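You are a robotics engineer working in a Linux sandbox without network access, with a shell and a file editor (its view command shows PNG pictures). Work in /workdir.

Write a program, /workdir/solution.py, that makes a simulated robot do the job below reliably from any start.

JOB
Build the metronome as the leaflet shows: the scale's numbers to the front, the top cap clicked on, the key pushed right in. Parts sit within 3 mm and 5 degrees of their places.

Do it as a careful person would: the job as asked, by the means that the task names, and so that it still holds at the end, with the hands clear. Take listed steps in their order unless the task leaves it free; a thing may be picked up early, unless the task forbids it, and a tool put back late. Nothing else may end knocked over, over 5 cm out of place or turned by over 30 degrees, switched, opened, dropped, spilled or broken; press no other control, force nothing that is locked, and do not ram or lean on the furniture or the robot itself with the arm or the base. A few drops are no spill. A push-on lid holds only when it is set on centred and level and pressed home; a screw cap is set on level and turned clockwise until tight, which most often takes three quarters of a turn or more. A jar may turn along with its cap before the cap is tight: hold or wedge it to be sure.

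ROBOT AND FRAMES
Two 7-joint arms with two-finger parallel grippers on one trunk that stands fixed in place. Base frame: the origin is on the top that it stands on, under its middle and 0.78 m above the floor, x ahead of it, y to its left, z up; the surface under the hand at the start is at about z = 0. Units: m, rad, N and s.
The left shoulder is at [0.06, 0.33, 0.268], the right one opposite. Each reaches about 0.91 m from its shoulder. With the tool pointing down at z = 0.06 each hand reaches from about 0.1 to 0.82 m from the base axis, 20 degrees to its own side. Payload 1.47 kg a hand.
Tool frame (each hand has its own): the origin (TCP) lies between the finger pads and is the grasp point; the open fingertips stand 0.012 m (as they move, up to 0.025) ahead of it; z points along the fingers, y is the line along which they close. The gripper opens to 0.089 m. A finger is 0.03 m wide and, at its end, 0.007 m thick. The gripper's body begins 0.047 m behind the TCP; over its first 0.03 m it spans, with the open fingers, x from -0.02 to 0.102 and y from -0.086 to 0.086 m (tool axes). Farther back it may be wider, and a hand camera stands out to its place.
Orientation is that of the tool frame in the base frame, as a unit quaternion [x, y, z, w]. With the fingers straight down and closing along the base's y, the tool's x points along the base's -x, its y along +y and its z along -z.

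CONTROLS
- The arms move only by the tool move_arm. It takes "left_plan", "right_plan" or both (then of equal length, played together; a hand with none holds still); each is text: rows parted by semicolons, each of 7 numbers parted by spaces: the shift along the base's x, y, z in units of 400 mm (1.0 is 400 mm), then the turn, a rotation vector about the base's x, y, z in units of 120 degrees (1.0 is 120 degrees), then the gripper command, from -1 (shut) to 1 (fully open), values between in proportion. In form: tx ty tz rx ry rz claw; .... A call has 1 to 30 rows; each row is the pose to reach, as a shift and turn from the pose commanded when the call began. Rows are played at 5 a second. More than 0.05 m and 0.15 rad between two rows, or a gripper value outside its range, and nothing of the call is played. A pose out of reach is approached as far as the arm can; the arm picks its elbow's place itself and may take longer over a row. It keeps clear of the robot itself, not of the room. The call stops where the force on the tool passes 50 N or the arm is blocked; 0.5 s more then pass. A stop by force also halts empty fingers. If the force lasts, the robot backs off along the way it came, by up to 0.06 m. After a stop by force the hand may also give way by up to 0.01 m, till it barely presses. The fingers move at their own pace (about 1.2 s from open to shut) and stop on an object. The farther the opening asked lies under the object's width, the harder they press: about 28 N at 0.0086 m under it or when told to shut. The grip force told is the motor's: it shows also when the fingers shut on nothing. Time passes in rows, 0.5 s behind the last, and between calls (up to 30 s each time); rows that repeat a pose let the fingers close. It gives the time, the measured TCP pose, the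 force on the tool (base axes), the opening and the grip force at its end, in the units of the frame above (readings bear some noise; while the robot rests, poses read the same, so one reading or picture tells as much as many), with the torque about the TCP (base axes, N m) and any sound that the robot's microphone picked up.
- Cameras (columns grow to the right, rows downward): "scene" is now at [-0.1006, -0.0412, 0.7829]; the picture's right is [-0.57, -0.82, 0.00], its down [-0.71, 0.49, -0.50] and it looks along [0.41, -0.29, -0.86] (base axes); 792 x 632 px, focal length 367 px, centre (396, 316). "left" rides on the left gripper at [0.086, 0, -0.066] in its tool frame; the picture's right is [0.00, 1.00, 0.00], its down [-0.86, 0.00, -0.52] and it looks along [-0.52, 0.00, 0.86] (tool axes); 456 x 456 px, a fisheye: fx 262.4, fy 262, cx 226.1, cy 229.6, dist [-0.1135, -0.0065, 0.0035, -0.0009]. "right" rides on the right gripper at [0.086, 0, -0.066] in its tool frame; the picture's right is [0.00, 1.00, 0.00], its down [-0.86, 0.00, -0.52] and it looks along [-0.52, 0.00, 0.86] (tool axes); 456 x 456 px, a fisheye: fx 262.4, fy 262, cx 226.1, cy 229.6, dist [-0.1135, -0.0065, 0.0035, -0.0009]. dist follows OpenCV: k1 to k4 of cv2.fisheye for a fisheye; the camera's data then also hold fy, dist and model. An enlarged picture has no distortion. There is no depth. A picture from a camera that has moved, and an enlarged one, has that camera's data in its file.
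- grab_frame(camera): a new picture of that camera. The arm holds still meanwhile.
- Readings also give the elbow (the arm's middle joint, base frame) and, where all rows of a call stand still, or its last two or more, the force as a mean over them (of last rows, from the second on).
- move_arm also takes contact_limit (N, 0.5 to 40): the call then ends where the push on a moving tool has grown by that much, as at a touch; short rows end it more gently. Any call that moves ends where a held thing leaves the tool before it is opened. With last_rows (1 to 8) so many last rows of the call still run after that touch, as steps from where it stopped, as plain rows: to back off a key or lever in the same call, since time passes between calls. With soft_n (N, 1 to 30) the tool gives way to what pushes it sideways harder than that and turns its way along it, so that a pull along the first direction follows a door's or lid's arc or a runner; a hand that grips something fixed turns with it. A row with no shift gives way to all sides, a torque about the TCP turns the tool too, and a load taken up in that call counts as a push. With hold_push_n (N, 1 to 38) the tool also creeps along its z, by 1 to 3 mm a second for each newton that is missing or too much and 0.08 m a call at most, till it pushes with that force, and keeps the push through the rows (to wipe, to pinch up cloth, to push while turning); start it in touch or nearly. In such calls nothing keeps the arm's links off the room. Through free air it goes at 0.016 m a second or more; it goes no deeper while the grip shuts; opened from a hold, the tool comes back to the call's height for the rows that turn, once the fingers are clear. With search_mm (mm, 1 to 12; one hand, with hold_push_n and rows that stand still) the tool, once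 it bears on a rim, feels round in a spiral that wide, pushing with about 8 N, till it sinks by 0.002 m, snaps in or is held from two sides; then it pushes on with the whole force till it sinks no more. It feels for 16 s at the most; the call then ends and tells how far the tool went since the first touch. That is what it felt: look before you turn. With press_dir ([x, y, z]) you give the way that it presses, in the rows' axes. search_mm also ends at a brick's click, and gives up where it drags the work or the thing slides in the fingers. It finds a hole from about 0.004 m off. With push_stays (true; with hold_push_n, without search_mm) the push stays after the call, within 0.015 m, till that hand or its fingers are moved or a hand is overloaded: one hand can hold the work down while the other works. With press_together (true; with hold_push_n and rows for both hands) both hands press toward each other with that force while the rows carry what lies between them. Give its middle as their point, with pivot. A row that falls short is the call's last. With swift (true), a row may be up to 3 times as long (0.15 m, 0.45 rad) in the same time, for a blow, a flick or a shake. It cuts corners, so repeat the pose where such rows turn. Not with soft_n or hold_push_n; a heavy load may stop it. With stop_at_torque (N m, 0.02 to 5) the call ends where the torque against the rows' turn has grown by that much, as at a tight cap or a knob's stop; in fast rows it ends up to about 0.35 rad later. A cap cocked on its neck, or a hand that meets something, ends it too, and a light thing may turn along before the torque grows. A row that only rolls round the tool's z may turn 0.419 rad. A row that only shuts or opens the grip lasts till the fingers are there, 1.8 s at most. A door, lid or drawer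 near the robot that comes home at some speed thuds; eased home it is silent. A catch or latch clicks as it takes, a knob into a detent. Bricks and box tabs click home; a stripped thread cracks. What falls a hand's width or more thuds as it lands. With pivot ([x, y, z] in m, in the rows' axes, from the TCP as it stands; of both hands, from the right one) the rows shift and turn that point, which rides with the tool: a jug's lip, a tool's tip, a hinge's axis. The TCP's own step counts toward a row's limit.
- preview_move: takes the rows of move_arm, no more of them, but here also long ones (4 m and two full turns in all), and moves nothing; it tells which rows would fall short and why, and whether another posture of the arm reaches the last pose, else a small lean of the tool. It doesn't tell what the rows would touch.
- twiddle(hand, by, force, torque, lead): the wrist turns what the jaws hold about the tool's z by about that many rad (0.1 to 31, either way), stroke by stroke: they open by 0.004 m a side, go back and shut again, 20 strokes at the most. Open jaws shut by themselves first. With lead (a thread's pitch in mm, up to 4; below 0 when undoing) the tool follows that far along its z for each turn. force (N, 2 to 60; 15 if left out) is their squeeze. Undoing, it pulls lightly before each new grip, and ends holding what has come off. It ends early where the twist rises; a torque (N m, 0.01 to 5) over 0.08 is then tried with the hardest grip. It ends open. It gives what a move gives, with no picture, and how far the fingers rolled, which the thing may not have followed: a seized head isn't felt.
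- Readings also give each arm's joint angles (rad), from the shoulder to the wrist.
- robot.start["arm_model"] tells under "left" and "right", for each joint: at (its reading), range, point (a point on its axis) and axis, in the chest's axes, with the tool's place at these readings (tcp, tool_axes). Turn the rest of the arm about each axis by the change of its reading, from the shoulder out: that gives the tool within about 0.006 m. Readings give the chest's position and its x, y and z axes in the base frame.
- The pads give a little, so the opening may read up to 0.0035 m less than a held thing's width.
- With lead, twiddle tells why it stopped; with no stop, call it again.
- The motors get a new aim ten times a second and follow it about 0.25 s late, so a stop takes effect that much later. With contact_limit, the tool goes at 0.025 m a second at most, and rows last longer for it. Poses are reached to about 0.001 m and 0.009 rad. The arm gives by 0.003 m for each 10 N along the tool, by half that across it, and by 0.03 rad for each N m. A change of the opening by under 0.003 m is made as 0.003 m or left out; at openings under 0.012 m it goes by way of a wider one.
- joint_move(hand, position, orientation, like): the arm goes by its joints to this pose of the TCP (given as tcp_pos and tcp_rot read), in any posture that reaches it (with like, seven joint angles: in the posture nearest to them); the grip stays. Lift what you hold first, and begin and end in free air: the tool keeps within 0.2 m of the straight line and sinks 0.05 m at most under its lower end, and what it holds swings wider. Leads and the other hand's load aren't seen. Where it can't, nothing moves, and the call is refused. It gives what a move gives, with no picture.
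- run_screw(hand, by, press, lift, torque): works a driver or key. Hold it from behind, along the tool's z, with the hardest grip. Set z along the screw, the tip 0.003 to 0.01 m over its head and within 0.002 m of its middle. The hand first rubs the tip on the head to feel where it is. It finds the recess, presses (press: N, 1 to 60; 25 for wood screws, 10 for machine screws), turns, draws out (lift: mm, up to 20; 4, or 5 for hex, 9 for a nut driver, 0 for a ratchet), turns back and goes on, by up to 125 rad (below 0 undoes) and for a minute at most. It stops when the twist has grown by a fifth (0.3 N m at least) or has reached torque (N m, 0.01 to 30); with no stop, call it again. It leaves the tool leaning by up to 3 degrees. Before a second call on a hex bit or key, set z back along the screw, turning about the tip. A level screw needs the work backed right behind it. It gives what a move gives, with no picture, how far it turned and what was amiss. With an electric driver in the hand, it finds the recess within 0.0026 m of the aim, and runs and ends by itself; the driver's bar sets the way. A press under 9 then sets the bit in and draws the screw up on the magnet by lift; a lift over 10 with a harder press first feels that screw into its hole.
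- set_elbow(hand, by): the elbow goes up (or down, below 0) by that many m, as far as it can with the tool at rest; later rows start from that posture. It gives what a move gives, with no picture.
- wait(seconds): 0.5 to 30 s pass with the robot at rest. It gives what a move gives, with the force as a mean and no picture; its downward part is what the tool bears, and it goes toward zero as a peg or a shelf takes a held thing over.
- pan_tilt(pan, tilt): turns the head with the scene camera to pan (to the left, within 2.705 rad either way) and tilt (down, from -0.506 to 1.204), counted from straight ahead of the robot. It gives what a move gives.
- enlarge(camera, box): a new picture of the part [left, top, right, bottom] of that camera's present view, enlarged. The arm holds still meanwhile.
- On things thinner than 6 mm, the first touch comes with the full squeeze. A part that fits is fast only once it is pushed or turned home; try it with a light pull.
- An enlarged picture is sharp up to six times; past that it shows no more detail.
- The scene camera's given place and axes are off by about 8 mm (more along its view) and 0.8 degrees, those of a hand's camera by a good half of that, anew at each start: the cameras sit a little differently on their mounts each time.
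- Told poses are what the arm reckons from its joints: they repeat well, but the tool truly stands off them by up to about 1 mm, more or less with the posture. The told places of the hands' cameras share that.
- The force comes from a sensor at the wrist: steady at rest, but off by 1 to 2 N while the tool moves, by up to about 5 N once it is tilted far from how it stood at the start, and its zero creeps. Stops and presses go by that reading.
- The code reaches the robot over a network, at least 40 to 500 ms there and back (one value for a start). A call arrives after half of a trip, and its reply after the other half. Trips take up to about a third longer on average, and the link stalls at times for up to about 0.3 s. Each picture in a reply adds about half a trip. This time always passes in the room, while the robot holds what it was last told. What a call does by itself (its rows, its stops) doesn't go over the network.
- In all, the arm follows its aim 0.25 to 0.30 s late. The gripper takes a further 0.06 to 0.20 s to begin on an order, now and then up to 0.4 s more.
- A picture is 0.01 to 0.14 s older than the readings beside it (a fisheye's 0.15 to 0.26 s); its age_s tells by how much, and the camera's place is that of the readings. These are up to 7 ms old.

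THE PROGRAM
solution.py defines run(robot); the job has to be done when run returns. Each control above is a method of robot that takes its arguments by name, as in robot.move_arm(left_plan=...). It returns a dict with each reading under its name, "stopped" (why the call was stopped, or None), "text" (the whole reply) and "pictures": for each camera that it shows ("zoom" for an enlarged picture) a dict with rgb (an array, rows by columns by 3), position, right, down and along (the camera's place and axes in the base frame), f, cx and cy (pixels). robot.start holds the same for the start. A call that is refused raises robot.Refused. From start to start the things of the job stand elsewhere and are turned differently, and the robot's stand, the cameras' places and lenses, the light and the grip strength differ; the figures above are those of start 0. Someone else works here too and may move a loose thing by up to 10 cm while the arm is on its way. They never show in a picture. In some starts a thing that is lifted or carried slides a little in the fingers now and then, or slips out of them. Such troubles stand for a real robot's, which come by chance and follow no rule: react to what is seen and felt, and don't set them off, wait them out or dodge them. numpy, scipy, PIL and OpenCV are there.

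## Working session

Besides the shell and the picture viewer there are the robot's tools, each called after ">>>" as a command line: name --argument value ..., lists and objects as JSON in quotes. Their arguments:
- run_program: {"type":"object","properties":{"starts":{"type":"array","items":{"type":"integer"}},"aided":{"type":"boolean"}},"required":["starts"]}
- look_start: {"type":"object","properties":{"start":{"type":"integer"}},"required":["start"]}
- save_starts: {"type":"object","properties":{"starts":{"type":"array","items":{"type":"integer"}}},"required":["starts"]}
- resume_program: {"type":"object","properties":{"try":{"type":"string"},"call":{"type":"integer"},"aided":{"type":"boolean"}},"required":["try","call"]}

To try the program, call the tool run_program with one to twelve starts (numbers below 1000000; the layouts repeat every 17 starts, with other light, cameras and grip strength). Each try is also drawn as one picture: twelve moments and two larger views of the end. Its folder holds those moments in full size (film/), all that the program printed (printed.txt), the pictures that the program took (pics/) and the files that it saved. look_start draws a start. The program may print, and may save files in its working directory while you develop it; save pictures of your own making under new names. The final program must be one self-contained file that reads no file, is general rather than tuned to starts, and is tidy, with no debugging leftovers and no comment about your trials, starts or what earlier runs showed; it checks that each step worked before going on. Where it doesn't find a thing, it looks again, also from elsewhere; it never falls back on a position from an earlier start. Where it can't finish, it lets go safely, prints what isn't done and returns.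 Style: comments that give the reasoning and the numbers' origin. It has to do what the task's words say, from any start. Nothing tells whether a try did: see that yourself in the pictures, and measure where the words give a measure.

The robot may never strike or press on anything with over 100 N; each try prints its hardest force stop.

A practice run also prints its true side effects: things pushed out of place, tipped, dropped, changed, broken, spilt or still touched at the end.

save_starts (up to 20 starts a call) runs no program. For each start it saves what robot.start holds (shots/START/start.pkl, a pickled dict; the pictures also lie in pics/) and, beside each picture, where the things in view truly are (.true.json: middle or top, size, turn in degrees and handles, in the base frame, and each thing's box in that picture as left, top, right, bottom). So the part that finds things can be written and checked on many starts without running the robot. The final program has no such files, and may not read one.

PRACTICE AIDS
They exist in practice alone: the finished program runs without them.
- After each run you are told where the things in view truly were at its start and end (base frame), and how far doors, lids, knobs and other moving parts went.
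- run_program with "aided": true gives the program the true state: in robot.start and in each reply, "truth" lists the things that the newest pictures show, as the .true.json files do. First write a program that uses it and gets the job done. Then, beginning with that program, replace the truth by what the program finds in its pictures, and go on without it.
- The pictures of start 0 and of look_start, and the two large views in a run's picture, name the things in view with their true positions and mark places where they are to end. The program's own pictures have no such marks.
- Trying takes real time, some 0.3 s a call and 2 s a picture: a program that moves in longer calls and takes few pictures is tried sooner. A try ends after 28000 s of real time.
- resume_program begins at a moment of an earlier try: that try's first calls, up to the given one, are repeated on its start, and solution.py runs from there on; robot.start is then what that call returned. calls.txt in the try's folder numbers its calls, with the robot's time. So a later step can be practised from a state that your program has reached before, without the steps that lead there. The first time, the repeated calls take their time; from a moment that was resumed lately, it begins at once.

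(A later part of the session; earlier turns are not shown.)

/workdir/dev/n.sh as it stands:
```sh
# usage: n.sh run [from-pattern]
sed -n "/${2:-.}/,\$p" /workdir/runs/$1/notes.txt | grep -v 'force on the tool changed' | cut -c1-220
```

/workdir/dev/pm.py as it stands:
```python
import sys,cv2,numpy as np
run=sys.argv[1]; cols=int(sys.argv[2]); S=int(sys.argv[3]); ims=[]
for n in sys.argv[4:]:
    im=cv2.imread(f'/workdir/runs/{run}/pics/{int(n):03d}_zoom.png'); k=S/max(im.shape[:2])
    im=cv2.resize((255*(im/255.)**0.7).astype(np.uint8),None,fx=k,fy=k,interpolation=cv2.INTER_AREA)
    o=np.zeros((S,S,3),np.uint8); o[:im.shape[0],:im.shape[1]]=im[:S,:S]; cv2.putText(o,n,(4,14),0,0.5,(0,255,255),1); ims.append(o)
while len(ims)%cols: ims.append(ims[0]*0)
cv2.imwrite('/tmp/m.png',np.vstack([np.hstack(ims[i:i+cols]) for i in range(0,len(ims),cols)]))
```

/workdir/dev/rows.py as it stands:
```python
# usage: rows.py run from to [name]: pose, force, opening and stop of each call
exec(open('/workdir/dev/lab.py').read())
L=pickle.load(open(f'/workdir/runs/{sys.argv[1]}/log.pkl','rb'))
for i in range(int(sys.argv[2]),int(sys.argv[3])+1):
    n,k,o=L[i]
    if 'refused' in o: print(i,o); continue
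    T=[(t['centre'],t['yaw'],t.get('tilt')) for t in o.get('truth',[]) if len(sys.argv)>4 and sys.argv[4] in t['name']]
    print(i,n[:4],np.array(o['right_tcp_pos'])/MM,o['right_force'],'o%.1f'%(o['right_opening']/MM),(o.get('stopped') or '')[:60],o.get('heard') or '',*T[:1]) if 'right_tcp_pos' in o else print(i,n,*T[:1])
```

View /tmp/m.png

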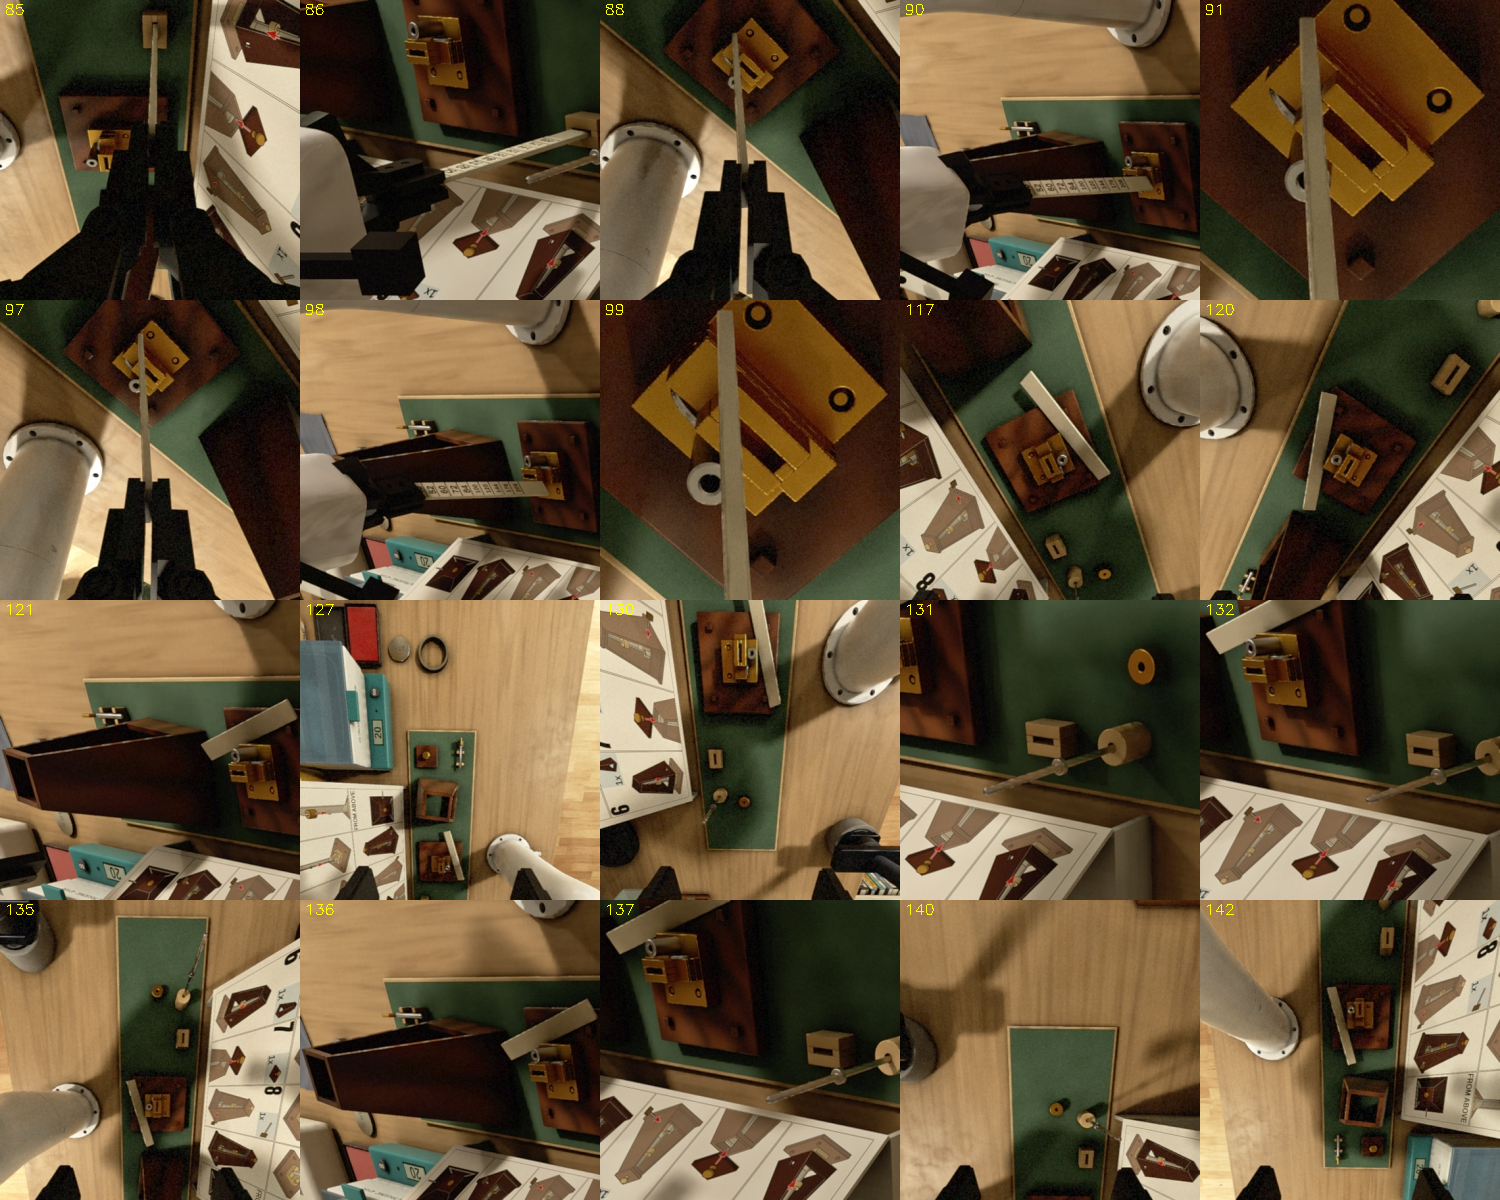

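```bash
cd /workdir && sed -n 28,84p runs/051_start2010/calls.txt | tr '\n' ';'; python dev/pm.py 051_start2010 5 300 38 41 44 48 51 58 59 71 75 78 81 85 86 88 90; cat runs/051_start2010/pics/085_zoom.json; cat src/f_camera.py; cat dev/mock.py; cat dev/logger.py
```

```text
28 72.2 s move_arm;29 72.6 s enlarge;30 78.1 s move_arm;31 78.5 s enlarge;32 88.2 s move_arm;33 88.7 s enlarge;34 90.7 s move_arm;35 94.0 s move_arm;36 94.3 s enlarge;37 96.9 s move_arm;38 98.7 s move_arm;39 99.1 s enlarge;40 111.1 s move_arm;41 116.0 s move_arm;42 120.4 s move_arm;43 120.8 s enlarge;44 121.4 s enlarge;45 124.1 s move_arm;46 125.4 s move_arm;47 130.5 s move_arm;48 131.8 s move_arm;49 133.1 s move_arm;50 134.9 s move_arm;51 136.9 s move_arm;52 139.0 s move_arm;53 143.8 s move_arm;54 144.3 s enlarge;55 150.4 s move_arm;56 153.6 s move_arm;57 154.0 s enlarge;58 159.7 s move_arm;59 160.0 s enlarge;60 162.0 s move_arm;61 165.3 s move_arm;62 165.8 s enlarge;63 168.6 s move_arm;64 172.0 s move_arm;65 172.5 s enlarge;66 173.1 s enlarge;67 177.2 s move_arm;68 177.7 s enlarge;69 178.3 s enlarge;70 178.8 s enlarge;71 183.5 s move_arm;72 185.0 s move_arm;73 186.1 s move_arm;74 189.1 s move_arm;75 189.4 s enlarge;76 190.1 s enlarge;77 190.7 s enlarge;78 195.4 s move_arm;79 198.8 s move_arm;80 200.1 s move_arm;81 201.6 s move_arm;82 203.4 s move_arm;83 204.5 s move_arm;84 205.9 s move_arm;{"position": [0.3157, -0.0873, 0.2647], "right": [0.9996, -0.0164, -0.0246], "down": [-0.0011, -0.8515, 0.5243], "along": [-0.0296, -0.5241, -0.8511], "f": 408.9, "cx": 238.2, "cy": 125.9, "age_s": 0.227}

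class Camera:
    """The camera on a hand. The other hand may be in its view, too."""

    def __init__(self, robot, arm, *other):
        self.robot, self.arm, self.arms = robot, arm, (arm, *other)
        self.lens = robot.start["pictures"][arm.side]
        self.told_mount = inv(arm.pose) @ camera_pose(self.lens)
        self.mount = self.told_mount

    def look(self, points, margin=0.0):
        """An enlarged picture that holds the points, with a margin round them."""
        lens = self.lens
        local = apply(inv(self.arm.pose @ self.mount), points)
        angle = np.minimum(np.arccos(unit(local)[:, 2]), 1.1)
        radius = angle * np.polyval([*lens["dist"][::-1], 1], angle ** 2)
        pixels = lens["f"] * radius[:, None] * unit(local[:, :2]) + (lens["cx"], lens["cy"])
        size = np.array(lens["rgb"].shape[1::-1])
        extra = lens["f"] * margin / norm(local, axis=1).mean()
        low, high = pixels.min(axis=0) - extra, pixels.max(axis=0) + extra
        # No smaller than a sixth, past which nothing is gained, and off the fisheye's rim.
        middle = np.clip((low + high) / 2, size / 7, size * 6 / 7)
        low = np.maximum(np.minimum(low, middle - size / 12), size / 20)
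        high = np.minimum(np.maximum(high, middle + size / 12), size * 19 / 20)
        box = [int(round(number)) for number in (*low, *high)]
        picture = self.robot.enlarge(camera=self.arm.side, box=box)["pictures"]["zoom"]
        # The picture's data give the tool's pose more finely than the readings do.
        tool = camera_pose(picture) @ inv(self.told_mount)
        return View(picture, tool, self.mount, self.arms)

    def calibrate(self, sightings, points):
        """Finds the mount with which all sightings of one fixed thing agree.

        Each sighting is a view and the pose at which it showed the thing.
        Returns the thing's true pose and the worst view's miss in pixels.
        """
        targets = [view.project(apply(pose, points)) for view, pose in sightings]
        first, mount = sightings[0][1], self.mount
        level = shift(first[0, 3], first[1, 3], BOARD_TOP) @ turn(z=yaw_of(first))
        # The mount's stated error; the thing is level on the board as far as the arm is true.
        spreads = np.array([4 * MM] * 3 + [0.5 * DEG] * 3 + [20 * MM, 20 * MM, 0.4 * MM]
                           + [0.15 * DEG, 0.15 * DEG, 3 * DEG])

        def misses(scaled):
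            numbers, parts = scaled * spreads, []
            for (view, _), target in zip(sightings, targets):
                view.mount = self.mount = mount @ nudge(numbers[:6])
                parts.append(view.project(apply(level @ nudge(numbers[6:]), points)) - target)
            return np.array(parts)

        scaled = least_squares(lambda scaled: np.r_[misses(scaled).ravel(), scaled],
                               np.zeros(12), loss="soft_l1").x
        return level @ nudge((scaled * spreads)[6:]), norm(misses(scaled), axis=2).mean(axis=1).max()
exec(open('/workdir/dev/lab.py').read())
import json,time
NAMES={'movement':'clockwork movement','weight':'sliding weight','case':'pyramid case','cap':'top cap','scale':'tempo scale','rod':'pendulum rod','key':'winding key'}
class Fake:
    def __init__(s,start=0):
        s.start=pickle.load(open(f'/workdir/shots/{start}/start.pkl','rb'))
    def preview_move(s,**k): return {'text':''}
def mkjob(start):
    j=Job(Fake(start)); T={}
    for f in glob.glob(f'/workdir/shots/{start}/pics/*.true.json'):
        for t in json.load(open(f))['things']: T[t['name']]=t
    B=shift(0.259,round(T['winding key']['centre'][1]+0.291,2),0.008)
    j.bench.board=j.bench["plinth"].pose=B
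    for p in j.bench.kit[1:]:
        t=T[NAMES[p.name]]
        p.pose=B@p.holder if p.holder is not None else shift(*t['centre'][:2],0.008)@turn(z=(t['yaw']+90)*DEG)
    a=j.arm; a.wy=-np.pi/2; a.pose=a.aim=hand_pose(apply(B,(0,0,0.3)),a.wy)
    a.wound_yaw=lambda:a.wy
    def play(poses,**o):
        for p in poses: a.wy=wrap(yaw_of(p),middle=a.wy); a.pose=a.aim=p
        a.opening=a.asked or a.opening; a.last=poses
    a.play=play; a.unfold=lambda:0
    return j

# ---- development harness (not part of the final program)
import pickle as _pk, traceback as _tb, cv2 as _cv
class _Log:
    def __init__(s,r):
        s._r=r; s.Refused=r.Refused; s.start=r.start; s.log=[]; s._add('start',{},r.start)
    def _add(s,n,k,o):
        o=dict(o); o['pictures']={c:{**p,'rgb':_cv.imencode('.png',p['rgb'])[1]} for c,p in o.get('pictures',{}).items()}
        s.log.append((n,k,o))
    def __getattr__(s,n):
        f=getattr(s._r,n)
        def g(**k):
            try: o=f(**k)
            except s._r.Refused as e:
                s.log.append((n,k,{'refused':str(e)})); raise
            s._add(n,k,o); return o
        return g
_run=run
def run(robot):
    global _LOG
    _LOG=r=_Log(robot)
    try: _run(r)
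    except Exception: _tb.print_exc(file=__import__('sys').stdout)
    finally: _pk.dump(r.log,open('log.pkl','wb'))

def heard(arm):
    import re
    return re.findall(r'heard[^\n;]*',arm.reply['text'])
def _fmt(x):
    if isinstance(x,np.ndarray):
        if x.shape==(4,4): x=np.r_[place_of(x)/MM,turn_of(x)/DEG]
        return '['+' '.join('%.1f'%v for v in x.ravel())+']'
    return '%.2f'%x if isinstance(x,(float,np.floating)) else str(x)
def note(*a):
    open('notes.txt','a').write('%d '%(len(_LOG.log)-1)+' '.join(map(_fmt,a))+'\n')
_fit_pose=fit_pose; _FITS=[]; _look=Camera.look
def _lk(s,*a,**k):
    v=_look(s,*a,**k); v.call=len(_LOG.log)-1; v.opening=[(a.opening,a.pose) for a in s.arms]; return v
Camera.look=_lk
def fit_pose(views,shape,pose,spreads,screens=(),about=None,tries=0):
    r=_fit_pose(views,shape,pose,spreads,screens,about,tries)
    nm=lambda s:getattr(s,'name',None)
    _FITS.append(dict(views=[(v.call,v.tool,v.mount,v.opening) for v in views],shape=nm(shape),pose=pose,spreads=spreads,screens=[(nm(s),p) for s,p in screens],about=about,tries=tries,out=r))
    _pk.dump(_FITS,open('fits.pkl','wb'))
    return r
for _n in [n for n in list(globals()) if n.endswith('_shape')]:
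    def _w(f,n):
        def g(*a):
            s=f(*a); s.name=n[:-6]; return s
        return g
    globals()[_n]=_w(globals()[_n],_n)
```

View /tmp/m.png

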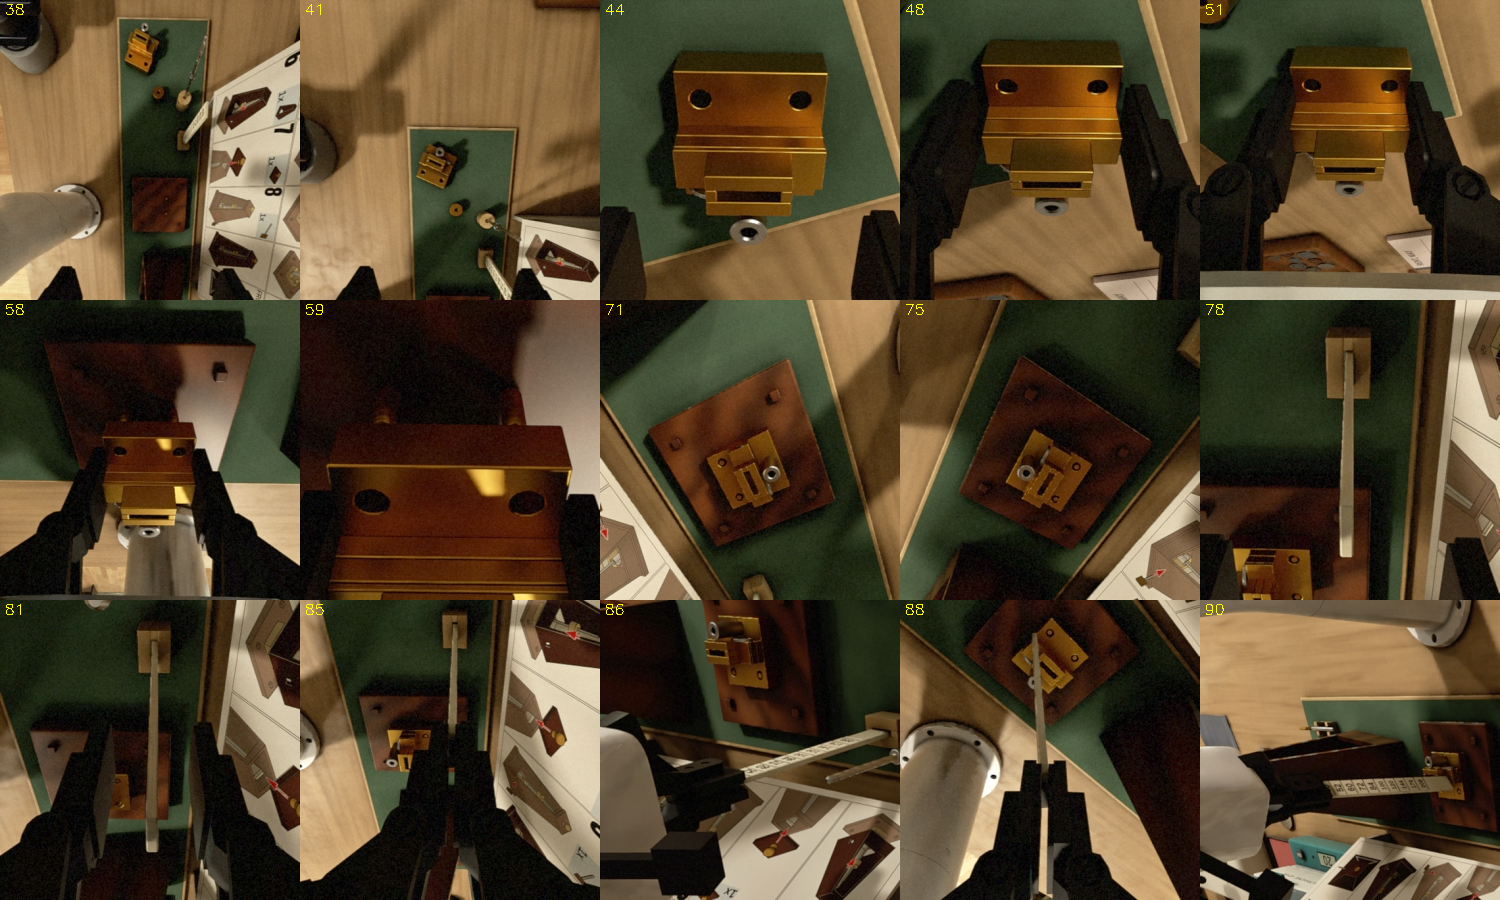

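```bash
cd /workdir && cat src/e_vision.py
```

```text
# -------------------------------------------------------------------- vision

def camera_pose(picture):
    pose = shift(*picture["position"])
    axes = np.array([picture["right"], picture["down"], picture["along"]]).T
    pose[:3, :3] = Rotation.from_matrix(axes).as_matrix()
    return pose


def sample(image, pixels):
    pixels = pixels.astype(np.float32)
    return cv2.remap(image, pixels[..., 0], pixels[..., 1], cv2.INTER_LINEAR,
                     borderMode=cv2.BORDER_REPLICATE)


class View:
    """An enlarged picture, with the tool's pose and the camera's mount on it."""

    def __init__(self, picture, tool, mount, arms):
        self.rgb, self.focal = picture["rgb"], picture["f"]
        self.centre = np.array([picture["cx"], picture["cy"]]) - 0.5
        self.tool, self.mount = tool, mount
        self.from_side = len(arms) > 1
        self.hands = [(hand_shape(arm.opening), arm.pose) for arm in arms]
        # The root brings edges in the shade up to those in the light.
        self.image = cv2.GaussianBlur(np.sqrt((self.rgb.astype(np.float32) + 4) / 259), (0, 0), 0.8)
        self.directions = directions(self.image)

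    @property
    def camera(self):
        return self.tool @ self.mount

    def project(self, points):
        local = apply(inv(self.camera), points)
        return self.focal * local[..., :2] / np.maximum(local[..., 2:], 1e-6) + self.centre

    def shows(self, points, screens=()):
        pixels = self.project(points)
        shown = ((pixels > 4) & (pixels < np.array(self.rgb.shape[1::-1]) - 5)).all(axis=1)
        for shape, pose in [*self.hands, *screens]:
            back = inv(pose)
            shown[shown] = ~shape.hides(apply(back, points[shown]), place_of(back @ self.camera))
        return shown

    def edges(self, shape, pose, screens=()):
        """The shape's edge points that this picture would show."""
        edges = shape.outline(place_of(inv(pose) @ self.camera))
        return edges[self.shows(apply(pose, edges[:, :3]), screens)]

    def match(self, shape, pose, reach, screens=()):
        """Seeks an edge in the picture within reach of each seen edge point."""
        edges = self.edges(shape, pose, screens)
        return Matches(self, edges, pose, reach) if len(edges) > 3 else None


class Matches:
    """For edge points of a shape, the lines in a picture that they belong on."""

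    def __init__(self, view, edges, pose, reach):
        self.view, self.points = view, edges[:, :3]
        pixels = view.project(apply(pose, self.points))
        along = unit(view.project(apply(pose, self.points + 0.1 * MM * edges[:, 3:])) - pixels)
        self.normals = along[:, ::-1] * (1, -1)
        depth = apply(inv(view.camera) @ pose, self.points)[:, 2]
        self.pixel = depth / view.focal                 # a pixel's size at each point
        span = np.maximum(reach / self.pixel, 2.0)[:, None]
        steps = np.arange(-np.ceil(span.max()) - 2, np.ceil(span.max()) + 3)
        across = pixels[:, None] + steps[None, :, None] * self.normals[:, None]
        # Averaging along the edge takes out the grain.
        strips = [sample(view.image, across + side * along[:, None])
                  for side in np.linspace(-3, 3, 5)]
        slope = norm(np.gradient(np.mean(strips, axis=0), axis=1), axis=2)
        before, here, after = slope[:, :-2], slope[:, 1:-1], slope[:, 2:]
        steps = steps[1:-1]
        peaks = (here >= before) & (here > after) & (np.abs(steps) <= span)
        best = (peaks * here * np.exp(-(steps / span) ** 2)).argmax(axis=1)
        pick = np.arange(len(best)), best
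        bend = np.maximum(2 * here[pick] - before[pick] - after[pick], 1e-9)
        offset = steps[best] + np.clip((after[pick] - before[pick]) / (2 * bend), -0.5, 0.5)
        self.targets = pixels + offset[:, None] * self.normals
        # An edge counts as far as it stands out from the grain and runs the right way.
        strength = (peaks * here)[pick] ** 2
        lengthwise = (norm(strips[-1] - strips[0], axis=2)[:, 1:-1][pick] / 6) ** 2
        self.trust = strength / (strength + 8 * lengthwise + 0.008 ** 2)

    def misses(self, pose):
        """How far each point lies off its line, in m at the thing."""
        pixels = self.view.project(apply(pose, self.points))
        return ((pixels - self.targets) * self.normals).sum(axis=1) * self.pixel


def fit(arrange, spreads, start, reaches=(3, 2, 1.2, 0.8, 0.8)):
    """Finds the numbers that lay shapes on the edges in pictures.

    arrange(numbers) gives a list of (view, shape, pose, screens). spreads tells
    how far from zero each number is expected, and reaches how far edges are
    sought in each round, in mm; start is the first guess, in spreads. Returns the
    numbers and the share of the edge points that lie on an edge in the end.
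    """
    scaled = start

    def misses(scaled):
        return np.concatenate([found.misses(item[2]) for found, item
                               in zip(matches, arrange(scaled * spreads)) if found])

    for reach in reaches:
        matches = [view.match(shape, pose, reach * MM, screens)
                   for view, shape, pose, screens in arrange(scaled * spreads)]
        if not any(matches):
            return scaled * spreads, 0.0
        trust = np.concatenate([found.trust for found in matches if found])
        # An edge is known to half a pixel, and its bevel adds a fifth of a mm.
        noise = np.hypot(np.concatenate([found.pixel for found in matches if found]) / 2, 0.2 * MM)
        miss = misses(scaled)
        slopes = np.stack([(misses(scaled + step) - miss) / 0.01
                           for step in 0.01 * np.eye(len(scaled))], axis=1)
        change = np.zeros(len(scaled))
        for _ in range(4):
            scale = np.maximum(noise, reach * MM / 3)
            weights = trust / (1 + ((miss + slopes @ change) / scale) ** 2)
            # Neighbours on an edge err alike: about ten count as one.
            weighted = slopes.T * weights / (10 * scale ** 2)
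            change = -np.linalg.solve(weighted @ slopes + np.eye(len(scaled)),
                                      weighted @ miss + scaled)
        scaled = scaled + change
    return scaled * spreads, np.mean(trust * np.exp(-(misses(scaled) / (2.5 * noise)) ** 2))


def directions(image):
    """For each pixel, which way an edge runs there and how clearly.

    A direction is given by its doubled angle, which is the same for light on
    dark and dark on light.
    """
    dy, dx = np.gradient(image, axis=(0, 1))
    doubled = np.dstack([(dy * dy - dx * dx).sum(axis=2), (-2 * dx * dy).sum(axis=2)])
    return doubled / ((dx * dx + dy * dy).sum(axis=2, keepdims=True) + 0.02 ** 2)


def doubled(tangents):
    angle = 2 * np.arctan2(tangents[..., 1], tangents[..., 0])
    return np.stack([np.cos(angle), np.sin(angle)], axis=-1)


def guesses(views, shape, pose, spreads, screens, about, count):
    """The likeliest of many random changes to a pose, in spreads.

    The best of each lot, judged on blurred pictures, are scattered again, more
    narrowly and with less blur.
    """
    seen = [(view, view.edges(shape, pose, screens)) for view in views if count]
    seen = [(view, edges[::len(edges) // 100 + 1]) for view, edges in seen if len(edges)]
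    if not seen:
        return []

    def placed(points, changes):
        turns = Rotation.from_rotvec((changes * spreads)[:, 3:]).as_matrix()
        points = apply(inv(about) @ pose, points) @ turns.transpose(0, 2, 1)
        return apply(about, points + (changes * spreads)[:, None, :3])

    def ranked(changes, blur):
        score = 0
        for view, edges in seen:
            pixels = view.project(placed(edges[:, :3], changes))
            tangents = view.project(placed(edges[:, :3] + MM * edges[:, 3:], changes)) - pixels
            width = max(blur * view.focal / norm(place_of(about) - place_of(view.camera)), 1.0)
            field = sample(cv2.GaussianBlur(view.directions, (0, 0), width), pixels)
            score = score + (field * doubled(tangents)).sum(axis=(1, 2))
        return changes[np.argsort(-score)]

    chance, blur, scatter = np.random.default_rng(0), max(spreads[:3].max() / 4, 1.3 * MM), 0.2
    changes = ranked(chance.normal(0, 1.3, (2500, 6)), blur)
    while blur > MM:
        blur *= 0.55
        changes = ranked(np.repeat(changes[:100], 15, axis=0) + chance.normal(0, scatter, (1500, 6)), blur)
        scatter *= 0.55
    points, chosen = placed(seen[0][1][:, :3], changes), []
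    while len(changes) and len(chosen) < count:
        chosen.append(changes[0])
        apart = np.abs(points - points[0]).max(axis=(1, 2)) > 3 * MM
        changes, points = changes[apart], points[apart]
    return chosen


def fit_pose(views, shape, pose, spreads, screens=(), about=None, tries=0):
    """Refines a pose, from itself and from so many tries further off.

    spreads are three shifts (mm) and three turns (degrees) in the frame about, by
    default the shape's own. Returns the pose and its share of edges found.
    """
    about = pose if about is None else about
    within = inv(about) @ pose
    spreads = np.array(spreads) * np.repeat([MM, DEG], 3)

    def arrange(numbers):
        there = about @ nudge(numbers[:6]) @ within
        return [(view, shape, shift(*numbers[6:] * view.from_side) @ there, screens) for view in views]

    starts = [np.zeros(6)] + guesses(views, shape, pose, spreads, screens, about, tries)
    if any(view.from_side for view in views):
        # The two arms agree to about a mm, so the left camera may show it shifted by that.
        spreads, starts = np.r_[spreads, [0.8 * MM] * 3], np.pad(starts, ((0, 0), (0, 3)))
    # Of two fits that are about as good, the nearer one is the likelier.
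    numbers, share = max((fit(arrange, spreads, start) for start in starts),
                         key=lambda result: result[1] - 0.01 * norm(result[0] / (spreads + 1e-9)))
    return about @ nudge(numbers[:6]) @ within, share


def sweep(view, shape, middle, half_size, stances, count, before=None):
    """The likeliest poses of a shape in one of the stances, in a level area around middle.

    The picture is laid flat at each height where the shape has level edges.
    There the edges look the same wherever the shape stands, so that one
    correlation tries all places. What an earlier view before shows too counts less.
    """
    cell = max(1.2 * norm(place_of(view.camera) - middle) / view.focal, 0.7 * MM)
    margin = int(max(norm(apply(stance, shape.points())[:, :2], axis=1).max() for stance in stances) / cell) + 5
    xs, ys = (np.arange(-int(half / cell) - margin, int(half / cell) + margin + 1) * cell
              for half in half_size)
    grid = np.stack(np.meshgrid(xs, ys, 0.0), axis=-1).reshape(-1, 3) + middle

    @lru_cache(maxsize=None)
    def field(view, height):
        pixels = view.project(grid + (0, 0, height)).reshape(len(ys), len(xs), 2)
        inside = ((pixels > 1) & (pixels < np.array(view.rgb.shape[1::-1]) - 2)).all(axis=2)
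        return directions(sample(view.image, pixels)) * inside[..., None]

    def scores(view, stamps):
        return cv2.GaussianBlur(sum(cv2.matchTemplate(field(view, height), stamp, cv2.TM_CCORR)
                                    for height, stamp in stamps.items()), (0, 0), 0.7)

    found = []
    for stance in stances:
        edges = shape.outline(apply(inv(stance), place_of(view.camera) - middle))
        edges = np.c_[apply(stance, edges[:, :3]), edges[:, 3:] @ stance[:3, :3].T]
        edges = edges[np.abs(edges[:, 5]) < 0.7]
        cells = np.round(edges[:, :2] / cell).astype(int) + margin
        heights = np.where(np.abs(edges[:, 5]) < 0.01, edges[:, 2].round(3), 4 * (edges[:, 2] / 4).round(3))
        stamps = {height: np.zeros((2 * margin + 1, 2 * margin + 1, 2), np.float32) for height in heights}
        for height, (column, row), angle in zip(heights, cells, doubled(edges[:, 3:])):
            stamps[height][row, column] += angle / len(edges)
        score = scores(view, stamps)
        if before:
            score -= 0.7 * np.maximum(cv2.dilate(scores(before, stamps), np.ones((3, 3))), 0)
        rows, columns = np.nonzero(score == cv2.dilate(score, np.ones((9, 9))))
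        for index in np.argsort(-score[rows, columns])[:count]:
            row, column = rows[index], columns[index]
            place = middle + np.array([xs[column + margin], ys[row + margin], 0])
            found.append((score[row, column], shift(*place) @ stance))
    poses = []
    for _, pose in sorted(found, key=lambda item: -item[0]):
        if all(norm(place_of(pose) - place_of(other)) > 4 * MM
               or norm(turn_of(inv(other) @ pose)) > 20 * DEG for other in poses):
            poses.append(pose)
            if len(poses) == count:
                break
    return poses
```

```bash
cd /workdir && grep -n 'look_alikes' src/*.py && sed -n 150,336p src/d_parts.py
```

```text
src/d_parts.py:190:    twins: the turns that leave it the same; look_alikes: those that only a close look tells apart.
src/d_parts.py:198:                 twins=spins(1), look_alikes=spins(1), rests=((0, 0),), holder=None, holder_shape=None,
src/d_parts.py:210:        self.twins, self.look_alikes = twins, look_alikes
src/d_parts.py:300:        play=(0.8, 0.8, 0.3, 2, 2, 0), twins=spins(24), look_alikes=flips(77.5), rests=((0, 90),),
src/h_eyes.py:205:        pose = best(refine(best(results)[0] @ spin, 0.5) for spin in part.look_alikes)[0]
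src/j_job.py:48:            self.eyes.see(part, part.look_alikes)

def grips_at(tips, width, yaws, leans=(0,), slides=(0,), **options):
    return [Grip(tips, width, yaw, lean, slide, **options)
            for lean in leans for slide in slides for yaw in yaws]


def side_grips(z, past, width, yaws, leans, low=False):
    """Makeshift grips for a part that has fallen over: at height z, so far past its axis.

    A leaning hand reaches a thin part on the mat with the fingers' corners alone.
    """
    return [Grip((side * past * np.cos(yaw * DEG), side * past * np.sin(yaw * DEG), z), width, yaw,
                 side * lean, -15 * side * np.sign(90 - lean) * low, makeshift=True, low=low)
            for lean in leans for side in (-1, 1) for yaw in yaws]


def stick_grips(width, yaws):
    """Side grips on the scale or the rod. The first ones, which lean along it, can stand it up."""
    return [grip for z, leans in ((138, (45, 35, 28, 25)), (120, (45,)), (135, (90,)), (110, (90, 70)),
                                  (65, (90, 70, 110)), (35, (90, 110, 135)), (12, (90, 110, 135, 152)))
            for past, low in ((6, False), (2, True)) for grip in side_grips(z, past, width, yaws, leans, low)]


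def spins(count):
    return headings(np.arange(count) * 360 / count)


def flips(z):
    """No turn, and the half turn end over end at height z."""
    return [np.eye(4), shift(z=2 * z * MM) @ turn(y=np.pi)]


class Part:
    """One part of the kit and what is known of where it is. Lengths in mm, angles in degrees.

    base: the part that it goes on; seat: its place in that part's frame.
    way, depth: the direction in which it goes in, and how far from the mouth.
    nose: its point that meets the mouth first; hover: how far off it is lined up, and at what yaw.
    grips: the ways to hold it, the surest first.
    play: how its pose may differ from the seat (three shifts, three turns).
    twins: the turns that leave it the same; look_alikes: those that only a close look tells apart.
    rests: the turns about x and y in which it may come to lie after a fall.
    holder: its place on the board, if it comes in a holder; holder_shape: that holder's edges.
    sides: the two yaws from which it is checked.
    """

    def __init__(self, name, shape, base=None, seat=(0, 0, 0), depth=0, grips=(),
                 hover=(0, 0, 10, 0), way=(0, 0, -1), nose=(0, 0, 0), play=(1.5, 1.5, 0.3, 0.2, 0.2, 1),
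                 twins=spins(1), look_alikes=spins(1), rests=((0, 0),), holder=None, holder_shape=None,
                 sides=(-115, 120)):
        self.name, self.shape, self.base = name, shape, base
        self.seat = shift(*np.array(seat) * MM)
        self.way, self.depth = np.array(way), depth * MM
        self.nose, self.hover = np.array(nose) * MM, shift(*np.array(hover[:3]) * MM) @ turn(z=hover[3] * DEG)
        self.slim = name in ("scale", "rod", "weight")      # measured from the side as well
        # The scale's long straight edges find more of their like by chance than those of other parts.
        self.chance = 0.1 if name == "scale" else 0.0
        self.grips, self.play, self.sides = grips, play, sides
        for index, grip in enumerate(grips):
            grip.rank = np.log1p(sum(other.kind != grip.kind for other in grips[:index]))
        self.twins, self.look_alikes = twins, look_alikes
        self.holder, self.holder_shape = holder and shift(*np.array(holder) * MM), holder_shape
        self.middle = (shape.corners.min(axis=0) + shape.corners.max(axis=0)) / 2
        self.size = np.ptp(shape.corners, axis=0).max()
        self.length = self.size * np.eye(3)[np.ptp(shape.corners, axis=0).argmax()]     # as a vector
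        self.rests = [self.resting(turn(x * DEG, y * DEG)) for x, y in rests]
        self.pose = None
        self.last_held = None   # its pose before it slipped or was laid down
        self.astray = False     # whether it lies otherwise than upright on the mat, in its holder or its seat
        self.tumbled = False    # whether it ever did
        self.roll = 0.0         # how far it is turned on its seat: the key may go in with its wing flat
        self.doubts = 0         # grow when a close look or the fingers do not find it
        self.dead_ends = []     # where it was sought in vain since the fingers last touched it
        self.fitted, self.tries, self.presses = base is None, 0, 0

    def resting(self, spin):
        """Its pose when it lies turned like that on a level surface, with its middle over the origin."""
        return shift(*-apply(spin, self.middle)[:2], -apply(spin, self.shape.corners)[:, 2].min()) @ spin

    def nearest_rest(self, pose, floor):
        """The rest on a floor of that height that is least turned from the pose."""
        up = max((pose[:3, :3] @ (rest @ twin)[2, :3] for rest in self.rests for twin in self.twins),
                 key=lambda up: up[2])
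        spin = turn(*unit(np.cross(up, (0, 0, 1))) * np.arccos(min(up[2], 1))) @ moved_to(pose, (0, 0, 0))
        return shift(*apply(pose, self.middle)[:2], floor) @ self.resting(spin)

    def stances(self):
        """All its rests at all headings, in steps that move its ends by 2.5 mm."""
        return [heading @ rest for rest in self.rests for heading in spins(max(int(1.25 * self.size / MM), 36))]

    def goal(self, short=0.0, roll=None):
        """Its pose when it is that far short of its seat."""
        return (self.base.pose @ self.seat @ shift(*-short * self.way)
                @ turn(y=self.roll if roll is None else roll))

    def next_roll(self):
        """How far the seated key is still turned after the hand's next stroke."""
        return min(self.roll + MOST_ROLL, 0.0)

    def ideal(self):
        """Its pose on the plinth, if no seat under it had any play."""
        return self.base.ideal() @ self.seat if self.base else self.pose

    def corners(self):
        return apply(self.pose, self.shape.corners)

    def off_centre(self):
        """How far its middle is to the back and to the left of the ideal."""
        return (apply(inv(self.ideal()) @ self.pose, self.middle) - self.middle)[:2]

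    def left_to_go(self):
        return (self.nose - apply(inv(self.goal()) @ self.pose, self.nose)) @ self.way

    def misfit(self, point):
        """How far the part is off its seat: the distance at a point of it, and the angle."""
        off = inv(self.goal()) @ self.pose
        return norm(apply(off, point) - point), min(norm(turn_of(off @ twin)) for twin in self.twins)

    def at_seat(self):
        """Whether it is past the mouth of its seat, so that it only needs pressing or setting right."""
        distance, angle = self.misfit(self.nose)
        return distance < np.clip(self.depth - 4 * MM, 3 * MM, 12 * MM) and angle < 10 * DEG

    def in_place(self):
        """The job's 3 mm and 5 degrees, less the error of measuring them."""
        distance, angle = self.misfit(self.nose if self.name == "rod" else self.middle)
        if self.name == "key":              # its hole holds it sideways
            distance = self.left_to_go()
        return distance < 2.6 * MM and angle < 4.5 * DEG and not self.roll


def make_kit():
    """The parts in the leaflet's order."""
    plinth = Part("plinth", plinth_shape())
    movement = Part(
        "movement", movement_shape(), plinth, seat=(-2, 0, 16), depth=14, nose=(16, 0, 0),
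        rests=((0, 0), (90, 0), (-90, 0), (0, -93), (0, 128)),
        grips=grips_at((-2, 0, 9), 48, (0, 180), (-6, 6, -15, 15, -25, 25))
        + grips_at((-9, 0, 20), 30, (-90, 90), (0, -6, -12, 12))
        + grips_at((-2, 0, 31), 26, (0, 180), (0, -6, 6), (0, -7, 7))
        + grips_at((0, 0, 6), 52, (-90, 90), (0, -6, -12, 12), (0, -9, 9))
        + side_grips(7, -5, 52, (-90, 90), (70, 85)) + side_grips(9, -3, 48, (0, 180), (70, 85)))
    scale = Part(
        "scale", scale_shape(), movement, seat=(-2, 0, 28), depth=12, hover=(0, 0, 22, -45),
        play=(1.5, 1.5, 0.3, 2, 2, 2), rests=((0, 90), (90, 0)),
        holder=(47, 134.5, 0), holder_shape=slot_shape(),
        grips=grips_at((0, 0, 112), 4, (-90, 90), spare=28) + grips_at((0, 0, 125), 18, (0,), slides=(9,))
        + stick_grips(18, (0, 180)) + stick_grips(4, (-90, 90)))
    rod = Part(
        "rod", rod_shape(), movement, seat=(-18, 0, 14), depth=26, hover=(0, 22, 10, 0),
        play=(0.8, 0.8, 0.3, 2, 2, 0), twins=spins(24), look_alikes=flips(77.5), rests=((0, 90),),
        holder=(41.5, 204.6, 0), holder_shape=socket_shape(),
        grips=grips_at((0, 0, 114), 4.5, (0,), slides=(-7, -10)) + stick_grips(4.5, (0,)))
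    weight = Part(
        "weight", weight_shape(), rod, seat=(0, 0, 89), depth=66, hover=(0, 0, 25, 0),
        twins=[flip @ spin for flip in flips(8) for spin in spins(24)], rests=((0, 0), (0, 90)),
        grips=grips_at((0, 0, 8), 21, (0,), (0, 8, 16), (-7,))
        + grips_at((0, 0, 10), 21, (0,), (0, -15, 15, -30, 30), (0, -7, 7))
        + grips_at((0, 0, 12.3), 21, (0,), spare=3.5, makeshift=True)
        + grips_at((0, 0, 14), 21, (0,), (-45, 45), makeshift=True) + side_grips(12, 3, 21, (0,), (75,)))
    case = Part(
        "case", case_shape(), plinth, seat=(0, 0, 16), depth=5, hover=(0, 0, 183, 0),
        play=(2, 2, 0.3, 0.2, 0.2, 2),
        grips=grips_at((-7, 0, 163), 55, (0, 180), (0, -10, 10)))
    cap = Part(
        "cap", cap_shape(), case, seat=(-13, 0, 181), depth=3, hover=(0, 0, 25, 0),
        twins=spins(2), rests=((0, 0), (0, 140), (0, 180)),
        grips=grips_at((0, 0, 13), 18, range(-180, 180, 15))
        + grips_at((0, 0, 17), 18, range(-180, 180, 15), (-20, 20))
        + side_grips(9, 3, 52, (0, 90), (90, 100)) + side_grips(12, 3, 52, (0, 90), (140, 160, 180)))
    key = Part(
        "key", key_shape(), plinth, seat=(-4.2, -43, 39), depth=16, hover=(0, -40, 0, 0),
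        way=(0, 1, 0), nose=(0, 36, 0), play=(1.5, 3, 0.5, 1, 5, 2), sides=(-70, -130),
        twins=[np.eye(4), turn(y=np.pi)], rests=((0, -90), (-10, 0)), holder=(-48.6, -290.6, 14),
        grips=grips_at((0, -25, 1), 4, (90,), (45, 50))
        + grips_at((0, -32, -2), 24, (90,), (45,), (15,), low=True, roll=90)
        + grips_at((0, -27, -2), 24, (-90, 90), (0,), (0, -10, 10), makeshift=True, low=True, roll=90)
        + grips_at((0, -27, 2), 4, (-90, 90), makeshift=True)
        + [grip for roll in (90, 0) for grip in grips_at(
            (0, 18, -2.5), 5, (-90, 90), (0,), (-18, 0, 18), makeshift=True, low=True, roll=roll)])
    return [plinth, movement, scale, rod, weight, case, cap, key]


BOARD_TOP = 8 * MM
BOARD_HALF = (87.5 * MM, 350 * MM)
PLINTH_TOP, PLINTH_HALF = 16 * MM, 60 * MM
MOST_ROLL = 35 * DEG    # of the hand about the seated key, between the leaflet and the arm's column
```

```bash
cd /workdir && cat > solution.py <<'E'
def run(robot):
    s=robot.start
    print(s["right_tcp_pos"], s["right_tcp_rot"], s["right_force"], s["right_opening"], s.get("stopped"), s.get("heard"))
E
sh dev/n.sh 052_start2010 '== scale' | head -22; cat dev/lab.py | head -60; ls runs/052_start2010/pics | grep png | sed -n 24,36p | tr '\n' ' '; python dev/rows.py 052_start2010 60 82
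```

```text
57 == scale 1 False False
59 see scale [-0.1 0.1 0.0 -0.2 -0.2 1.0] 0.85
62 see scale [0.2 -0.0 0.0 -0.0 -0.1 0.5] 0.80
66 held scale [-0.5 0.3 0.8 -0.1 0.1 -0.2] 0.77 0.77
70 held scale [-0.0 -0.0 0.2 0.0 -0.2 -0.3] 0.77 0.78
70 base movement [0.2 0.6 -0.0 -0.1 -0.0 -0.1] 0.66
73 left 3.19 force [0.4 0.0 0.6] at [-0.0 -0.4 3.2 -0.1 0.1 0.0]
80 press 3.2:3 3.3:8 3.3:8 3.3:9 3.3:9 3.1:5 3.1:0 force [0.4 0.1 0.4] False [0.1 -0.3 3.1 -0.2 0.0 0.0]
85 held scale [0.0 0.1 -1.9 -0.0 0.0 -0.0] 0.77 0.77
85 base movement [0.4 -0.1 0.0 -0.0 -0.0 -0.1] 0.67
88 left 1.07 force [-0.4 0.1 0.6] at [-0.1 -0.3 1.1 -0.1 0.1 -0.1]
92 press 1.1:3 1.1:7 1.1:3 1.1:1 force [-0.1 -0.2 1.1] True [-0.4 0.1 1.1 -0.1 0.1 -0.1]
94 settle [-0.3 0.1 1.1 -0.1 0.1 -0.1] [0.0 0.1 0.6]
105 proud [-0.1 -0.3 0.0 0.2 0.1 -2.5] 0.66
105 check scale [-0.1 -0.3 -0.1 0.2 0.1 -2.1] 0.66
105 off scale [0.3 0.4]
105 == rod 1 False False
107 see rod [0.3 0.4 -0.0 -0.2 -0.1 0.0] 0.76
110 see rod [0.1 0.2 -0.0 0.0 -0.1 0.0] 0.62
114 held rod [-1.0 0.0 0.0 -0.1 0.3 0.1] 0.58 0.58
119 held rod [0.1 -0.1 -0.3 -0.1 -0.2 0.0] 0.52 0.52
119 base movement [0.3 -0.2 0.0 -0.0 0.0 -0.1] 0.66
import sys,glob; sys.path.insert(0,'/workdir/dev')
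from off import loadlog,picviews,sheet,CAMR,pickle
for _f in sorted(glob.glob('/workdir/src/[a-z]_*.py')): exec(compile(open(_f).read(),_f,'exec'))
np.set_printoptions(precision=2,suppress=True,linewidth=170)
TOLD=shift(0.08647,0.0010,-0.06563); TOLD[:3,:3]=CAMR
from types import SimpleNamespace as NS
def arms(o,tool): return [NS(opening=a,pose=b) for a,b in (o if isinstance(o,list) else [(o,tool)])]
def mkviews(run,mount=None,opening=0.089):
    return {k:View(p,camera_pose(p)@inv(TOLD),TOLD if mount is None else mount,arms(opening,camera_pose(p)@inv(TOLD))) for k,p in picviews(run).items()}
def six(T): return np.r_[place_of(T)/MM,turn_of(T)/DEG]
def draw(v,items,k=2,screens=()):
    im=cv2.resize(v.rgb,None,fx=k,fy=k,interpolation=cv2.INTER_CUBIC)
    for j,(s,T) in enumerate(items):
        P=apply(T,s.outline(place_of(inv(T)@v.camera))[:,:3]); P=P[v.shows(P,[i for n,i in enumerate(items) if n!=j]+list(screens))]
        for u in v.project(P): cv2.circle(im,tuple(((u+.5)*k*8-4).astype(int)),8 if k>1 else 4,[(0,255,255),(255,0,255),(0,255,0),(255,255,0)][j%4],-1,cv2.LINE_AA,3)
    return im
def edge_report(shape,obs,reach=1.2,names=None):
    """obs: (view,pose,screens). Per edge: best displacement (mm) and radius change."""
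    out=[]
    for i,e in enumerate(list(shape.edges)+list(shape.barrels)):
        s=Shape(); s.solids=shape.solids
        if isinstance(e,tuple): s.barrels=[e]; P=e[0][:,:3]; t=e[0][0,3:]; kind='barrel'
        else: s.edges=[e]; P=e[:,:3]; t=e[0,3:]; kind='line' if np.allclose(e[:,3:],t) else 'ring'
        c=P.mean(0); A=[];b=[];w=[]
        for v,T,sc in obs:
            m=v.match(s,T,reach*MM,sc)
            if not m: continue
            r=m.misses(T); J=[(m.misses(T@shift(*d))-r)/1e-4 for d in np.eye(3)*1e-4]
            p0=m.points.copy(); d=p0-c
            if kind=='barrel': d-=np.outer(d@t,t)
            m.points=p0+unit(d)*1e-4*(kind!='line'); J.append((m.misses(T)-r)/1e-4)
            A.append(np.array(J).T); b.append(-r/MM); w.append(m.trust**2/(1+(m.pixel/0.0003)**2))
        if not A: continue
        A=np.vstack(A);b=np.concatenate(b);w=np.concatenate(w);x=np.zeros(4)
        if w.sum()<8: continue
        for _ in range(20):
            W=w/(1+((A@x-b)/0.2)**2); x=np.linalg.solve(A.T*W@A+np.eye(4)*0.3,A.T*W@b)
        print(i,kind,(c/MM).round(1),'xyz'[np.abs(t).argmax()] if kind!='ring' else 'r%.1f'%(norm(P[0]-c)/MM),x,'n%d'%w.sum(),'mad %.2f'%np.median(abs(A@x-b)))
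def note(*a): print(*[six(x) if getattr(x,'shape',0)==(4,4) else x for x in a])
def loadfits(run):
    L=loadlog(run); F=pickle.load(open(glob.glob(f'/workdir/runs/{run}/fits.pkl')[0],'rb')); V={}; S={}
    def sh(n):
        if n not in S: S[n]=globals()[n+'_shape']()
        return S[n]
    for f in F:
        for c,tool,m,o in f['views']:
            if c not in V: V[c]=View(L[c][2]['pictures']['zoom'],tool,m,arms(o,tool)); V[c].call=c; V[c].opening=o
        f['call']=c; f['views']=[V[v[0]] for v in f['views']]; f['name']=f['shape']; f['shape']=sh(f['shape']); f['screens']=[(sh(n),p) for n,p in f['screens'] if n]
    return F
def refit(f,**k): return fit_pose(**{**{q:f[q] for q in('views','shape','pose','spreads','screens','about','tries')},**k})
import os
if os.path.exists('/tmp/m.png'): os.remove('/tmp/m.png')
def crop(v,P,half,n=300):
    u=v.project(np.array([P]))[0]; s=v.focal/norm(P-place_of(v.camera))*half
    M=np.array([[2*s/n,0,u[0]-s],[0,2*s/n,u[1]-s]])
    return cv2.warpAffine(v.rgb,M,(n,n),flags=cv2.WARP_INVERSE_MAP|cv2.INTER_CUBIC)
078_zoom.png 081_zoom.png 085_zoom.png 086_zoom.png 088_zoom.png 090_zoom.png 091_zoom.png 106_zoom.png 107_zoom.png 108_zoom.png 127_zoom.png 130_zoom.png 131_zoom.png 60 move [ 310.1 -174.6  198.2] [0.2, 0.0, 0.4] o31.6  
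61 move [ 310.3 -174.2  144.4] [0.3, 0.1, 0.4] o31.6  
62 enlarge
63 move [ 310.4 -174.1  144.6] [0.2, 0.0, 0.3] o3.5  
64 move [ 311.5 -174.1  199.1] [0.3, 0.1, 0.1] o3.5  
65 enlarge
66 enlarge
67 move [ 254.4 -310.3  222. ] [0.2, 0.1, 0.1] o3.5  
68 enlarge
69 enlarge
70 enlarge
71 move [ 256.3 -309.6  221.3] [0.1, 0.0, 0.3] o3.5  
72 move [ 256.3 -309.6  206.8] [0.2, 0.2, 0.1] o3.5  
73 move [ 256.2 -309.6  190.6] [0.5, 0.0, 0.9] o3.5 stopped in row 19 (right hand): the force on the tool change 
74 move [ 256.4 -309.6  190.6] [0.0, 0.3, 3.2] o3.5  
75 move [ 256.9 -309.3  190.7] [-1.3, 0.4, 7.8] o3.5  
76 move [ 256.9 -309.3  190.7] [-1.0, 0.4, 8.0] o3.5  
77 move [ 256.8 -309.1  190.7] [-1.2, -0.1, 9.6] o3.5  
78 move [ 256.4 -309.4  190.7] [-0.4, 0.4, 9.3] o3.5  
79 move [ 256.  -309.1  190.5] [0.5, -0.5, 4.9] o3.5  
80 move [ 256.1 -309.3  190.5] [0.5, 0.1, 0.7] o3.5  
81 move [ 255.7 -309.   221.9] [0.2, 0.1, -0.1] o3.5  
82 move [ 255.4 -310.2  220.8] [0.2, 0.3, -0.1] o3.5  
```

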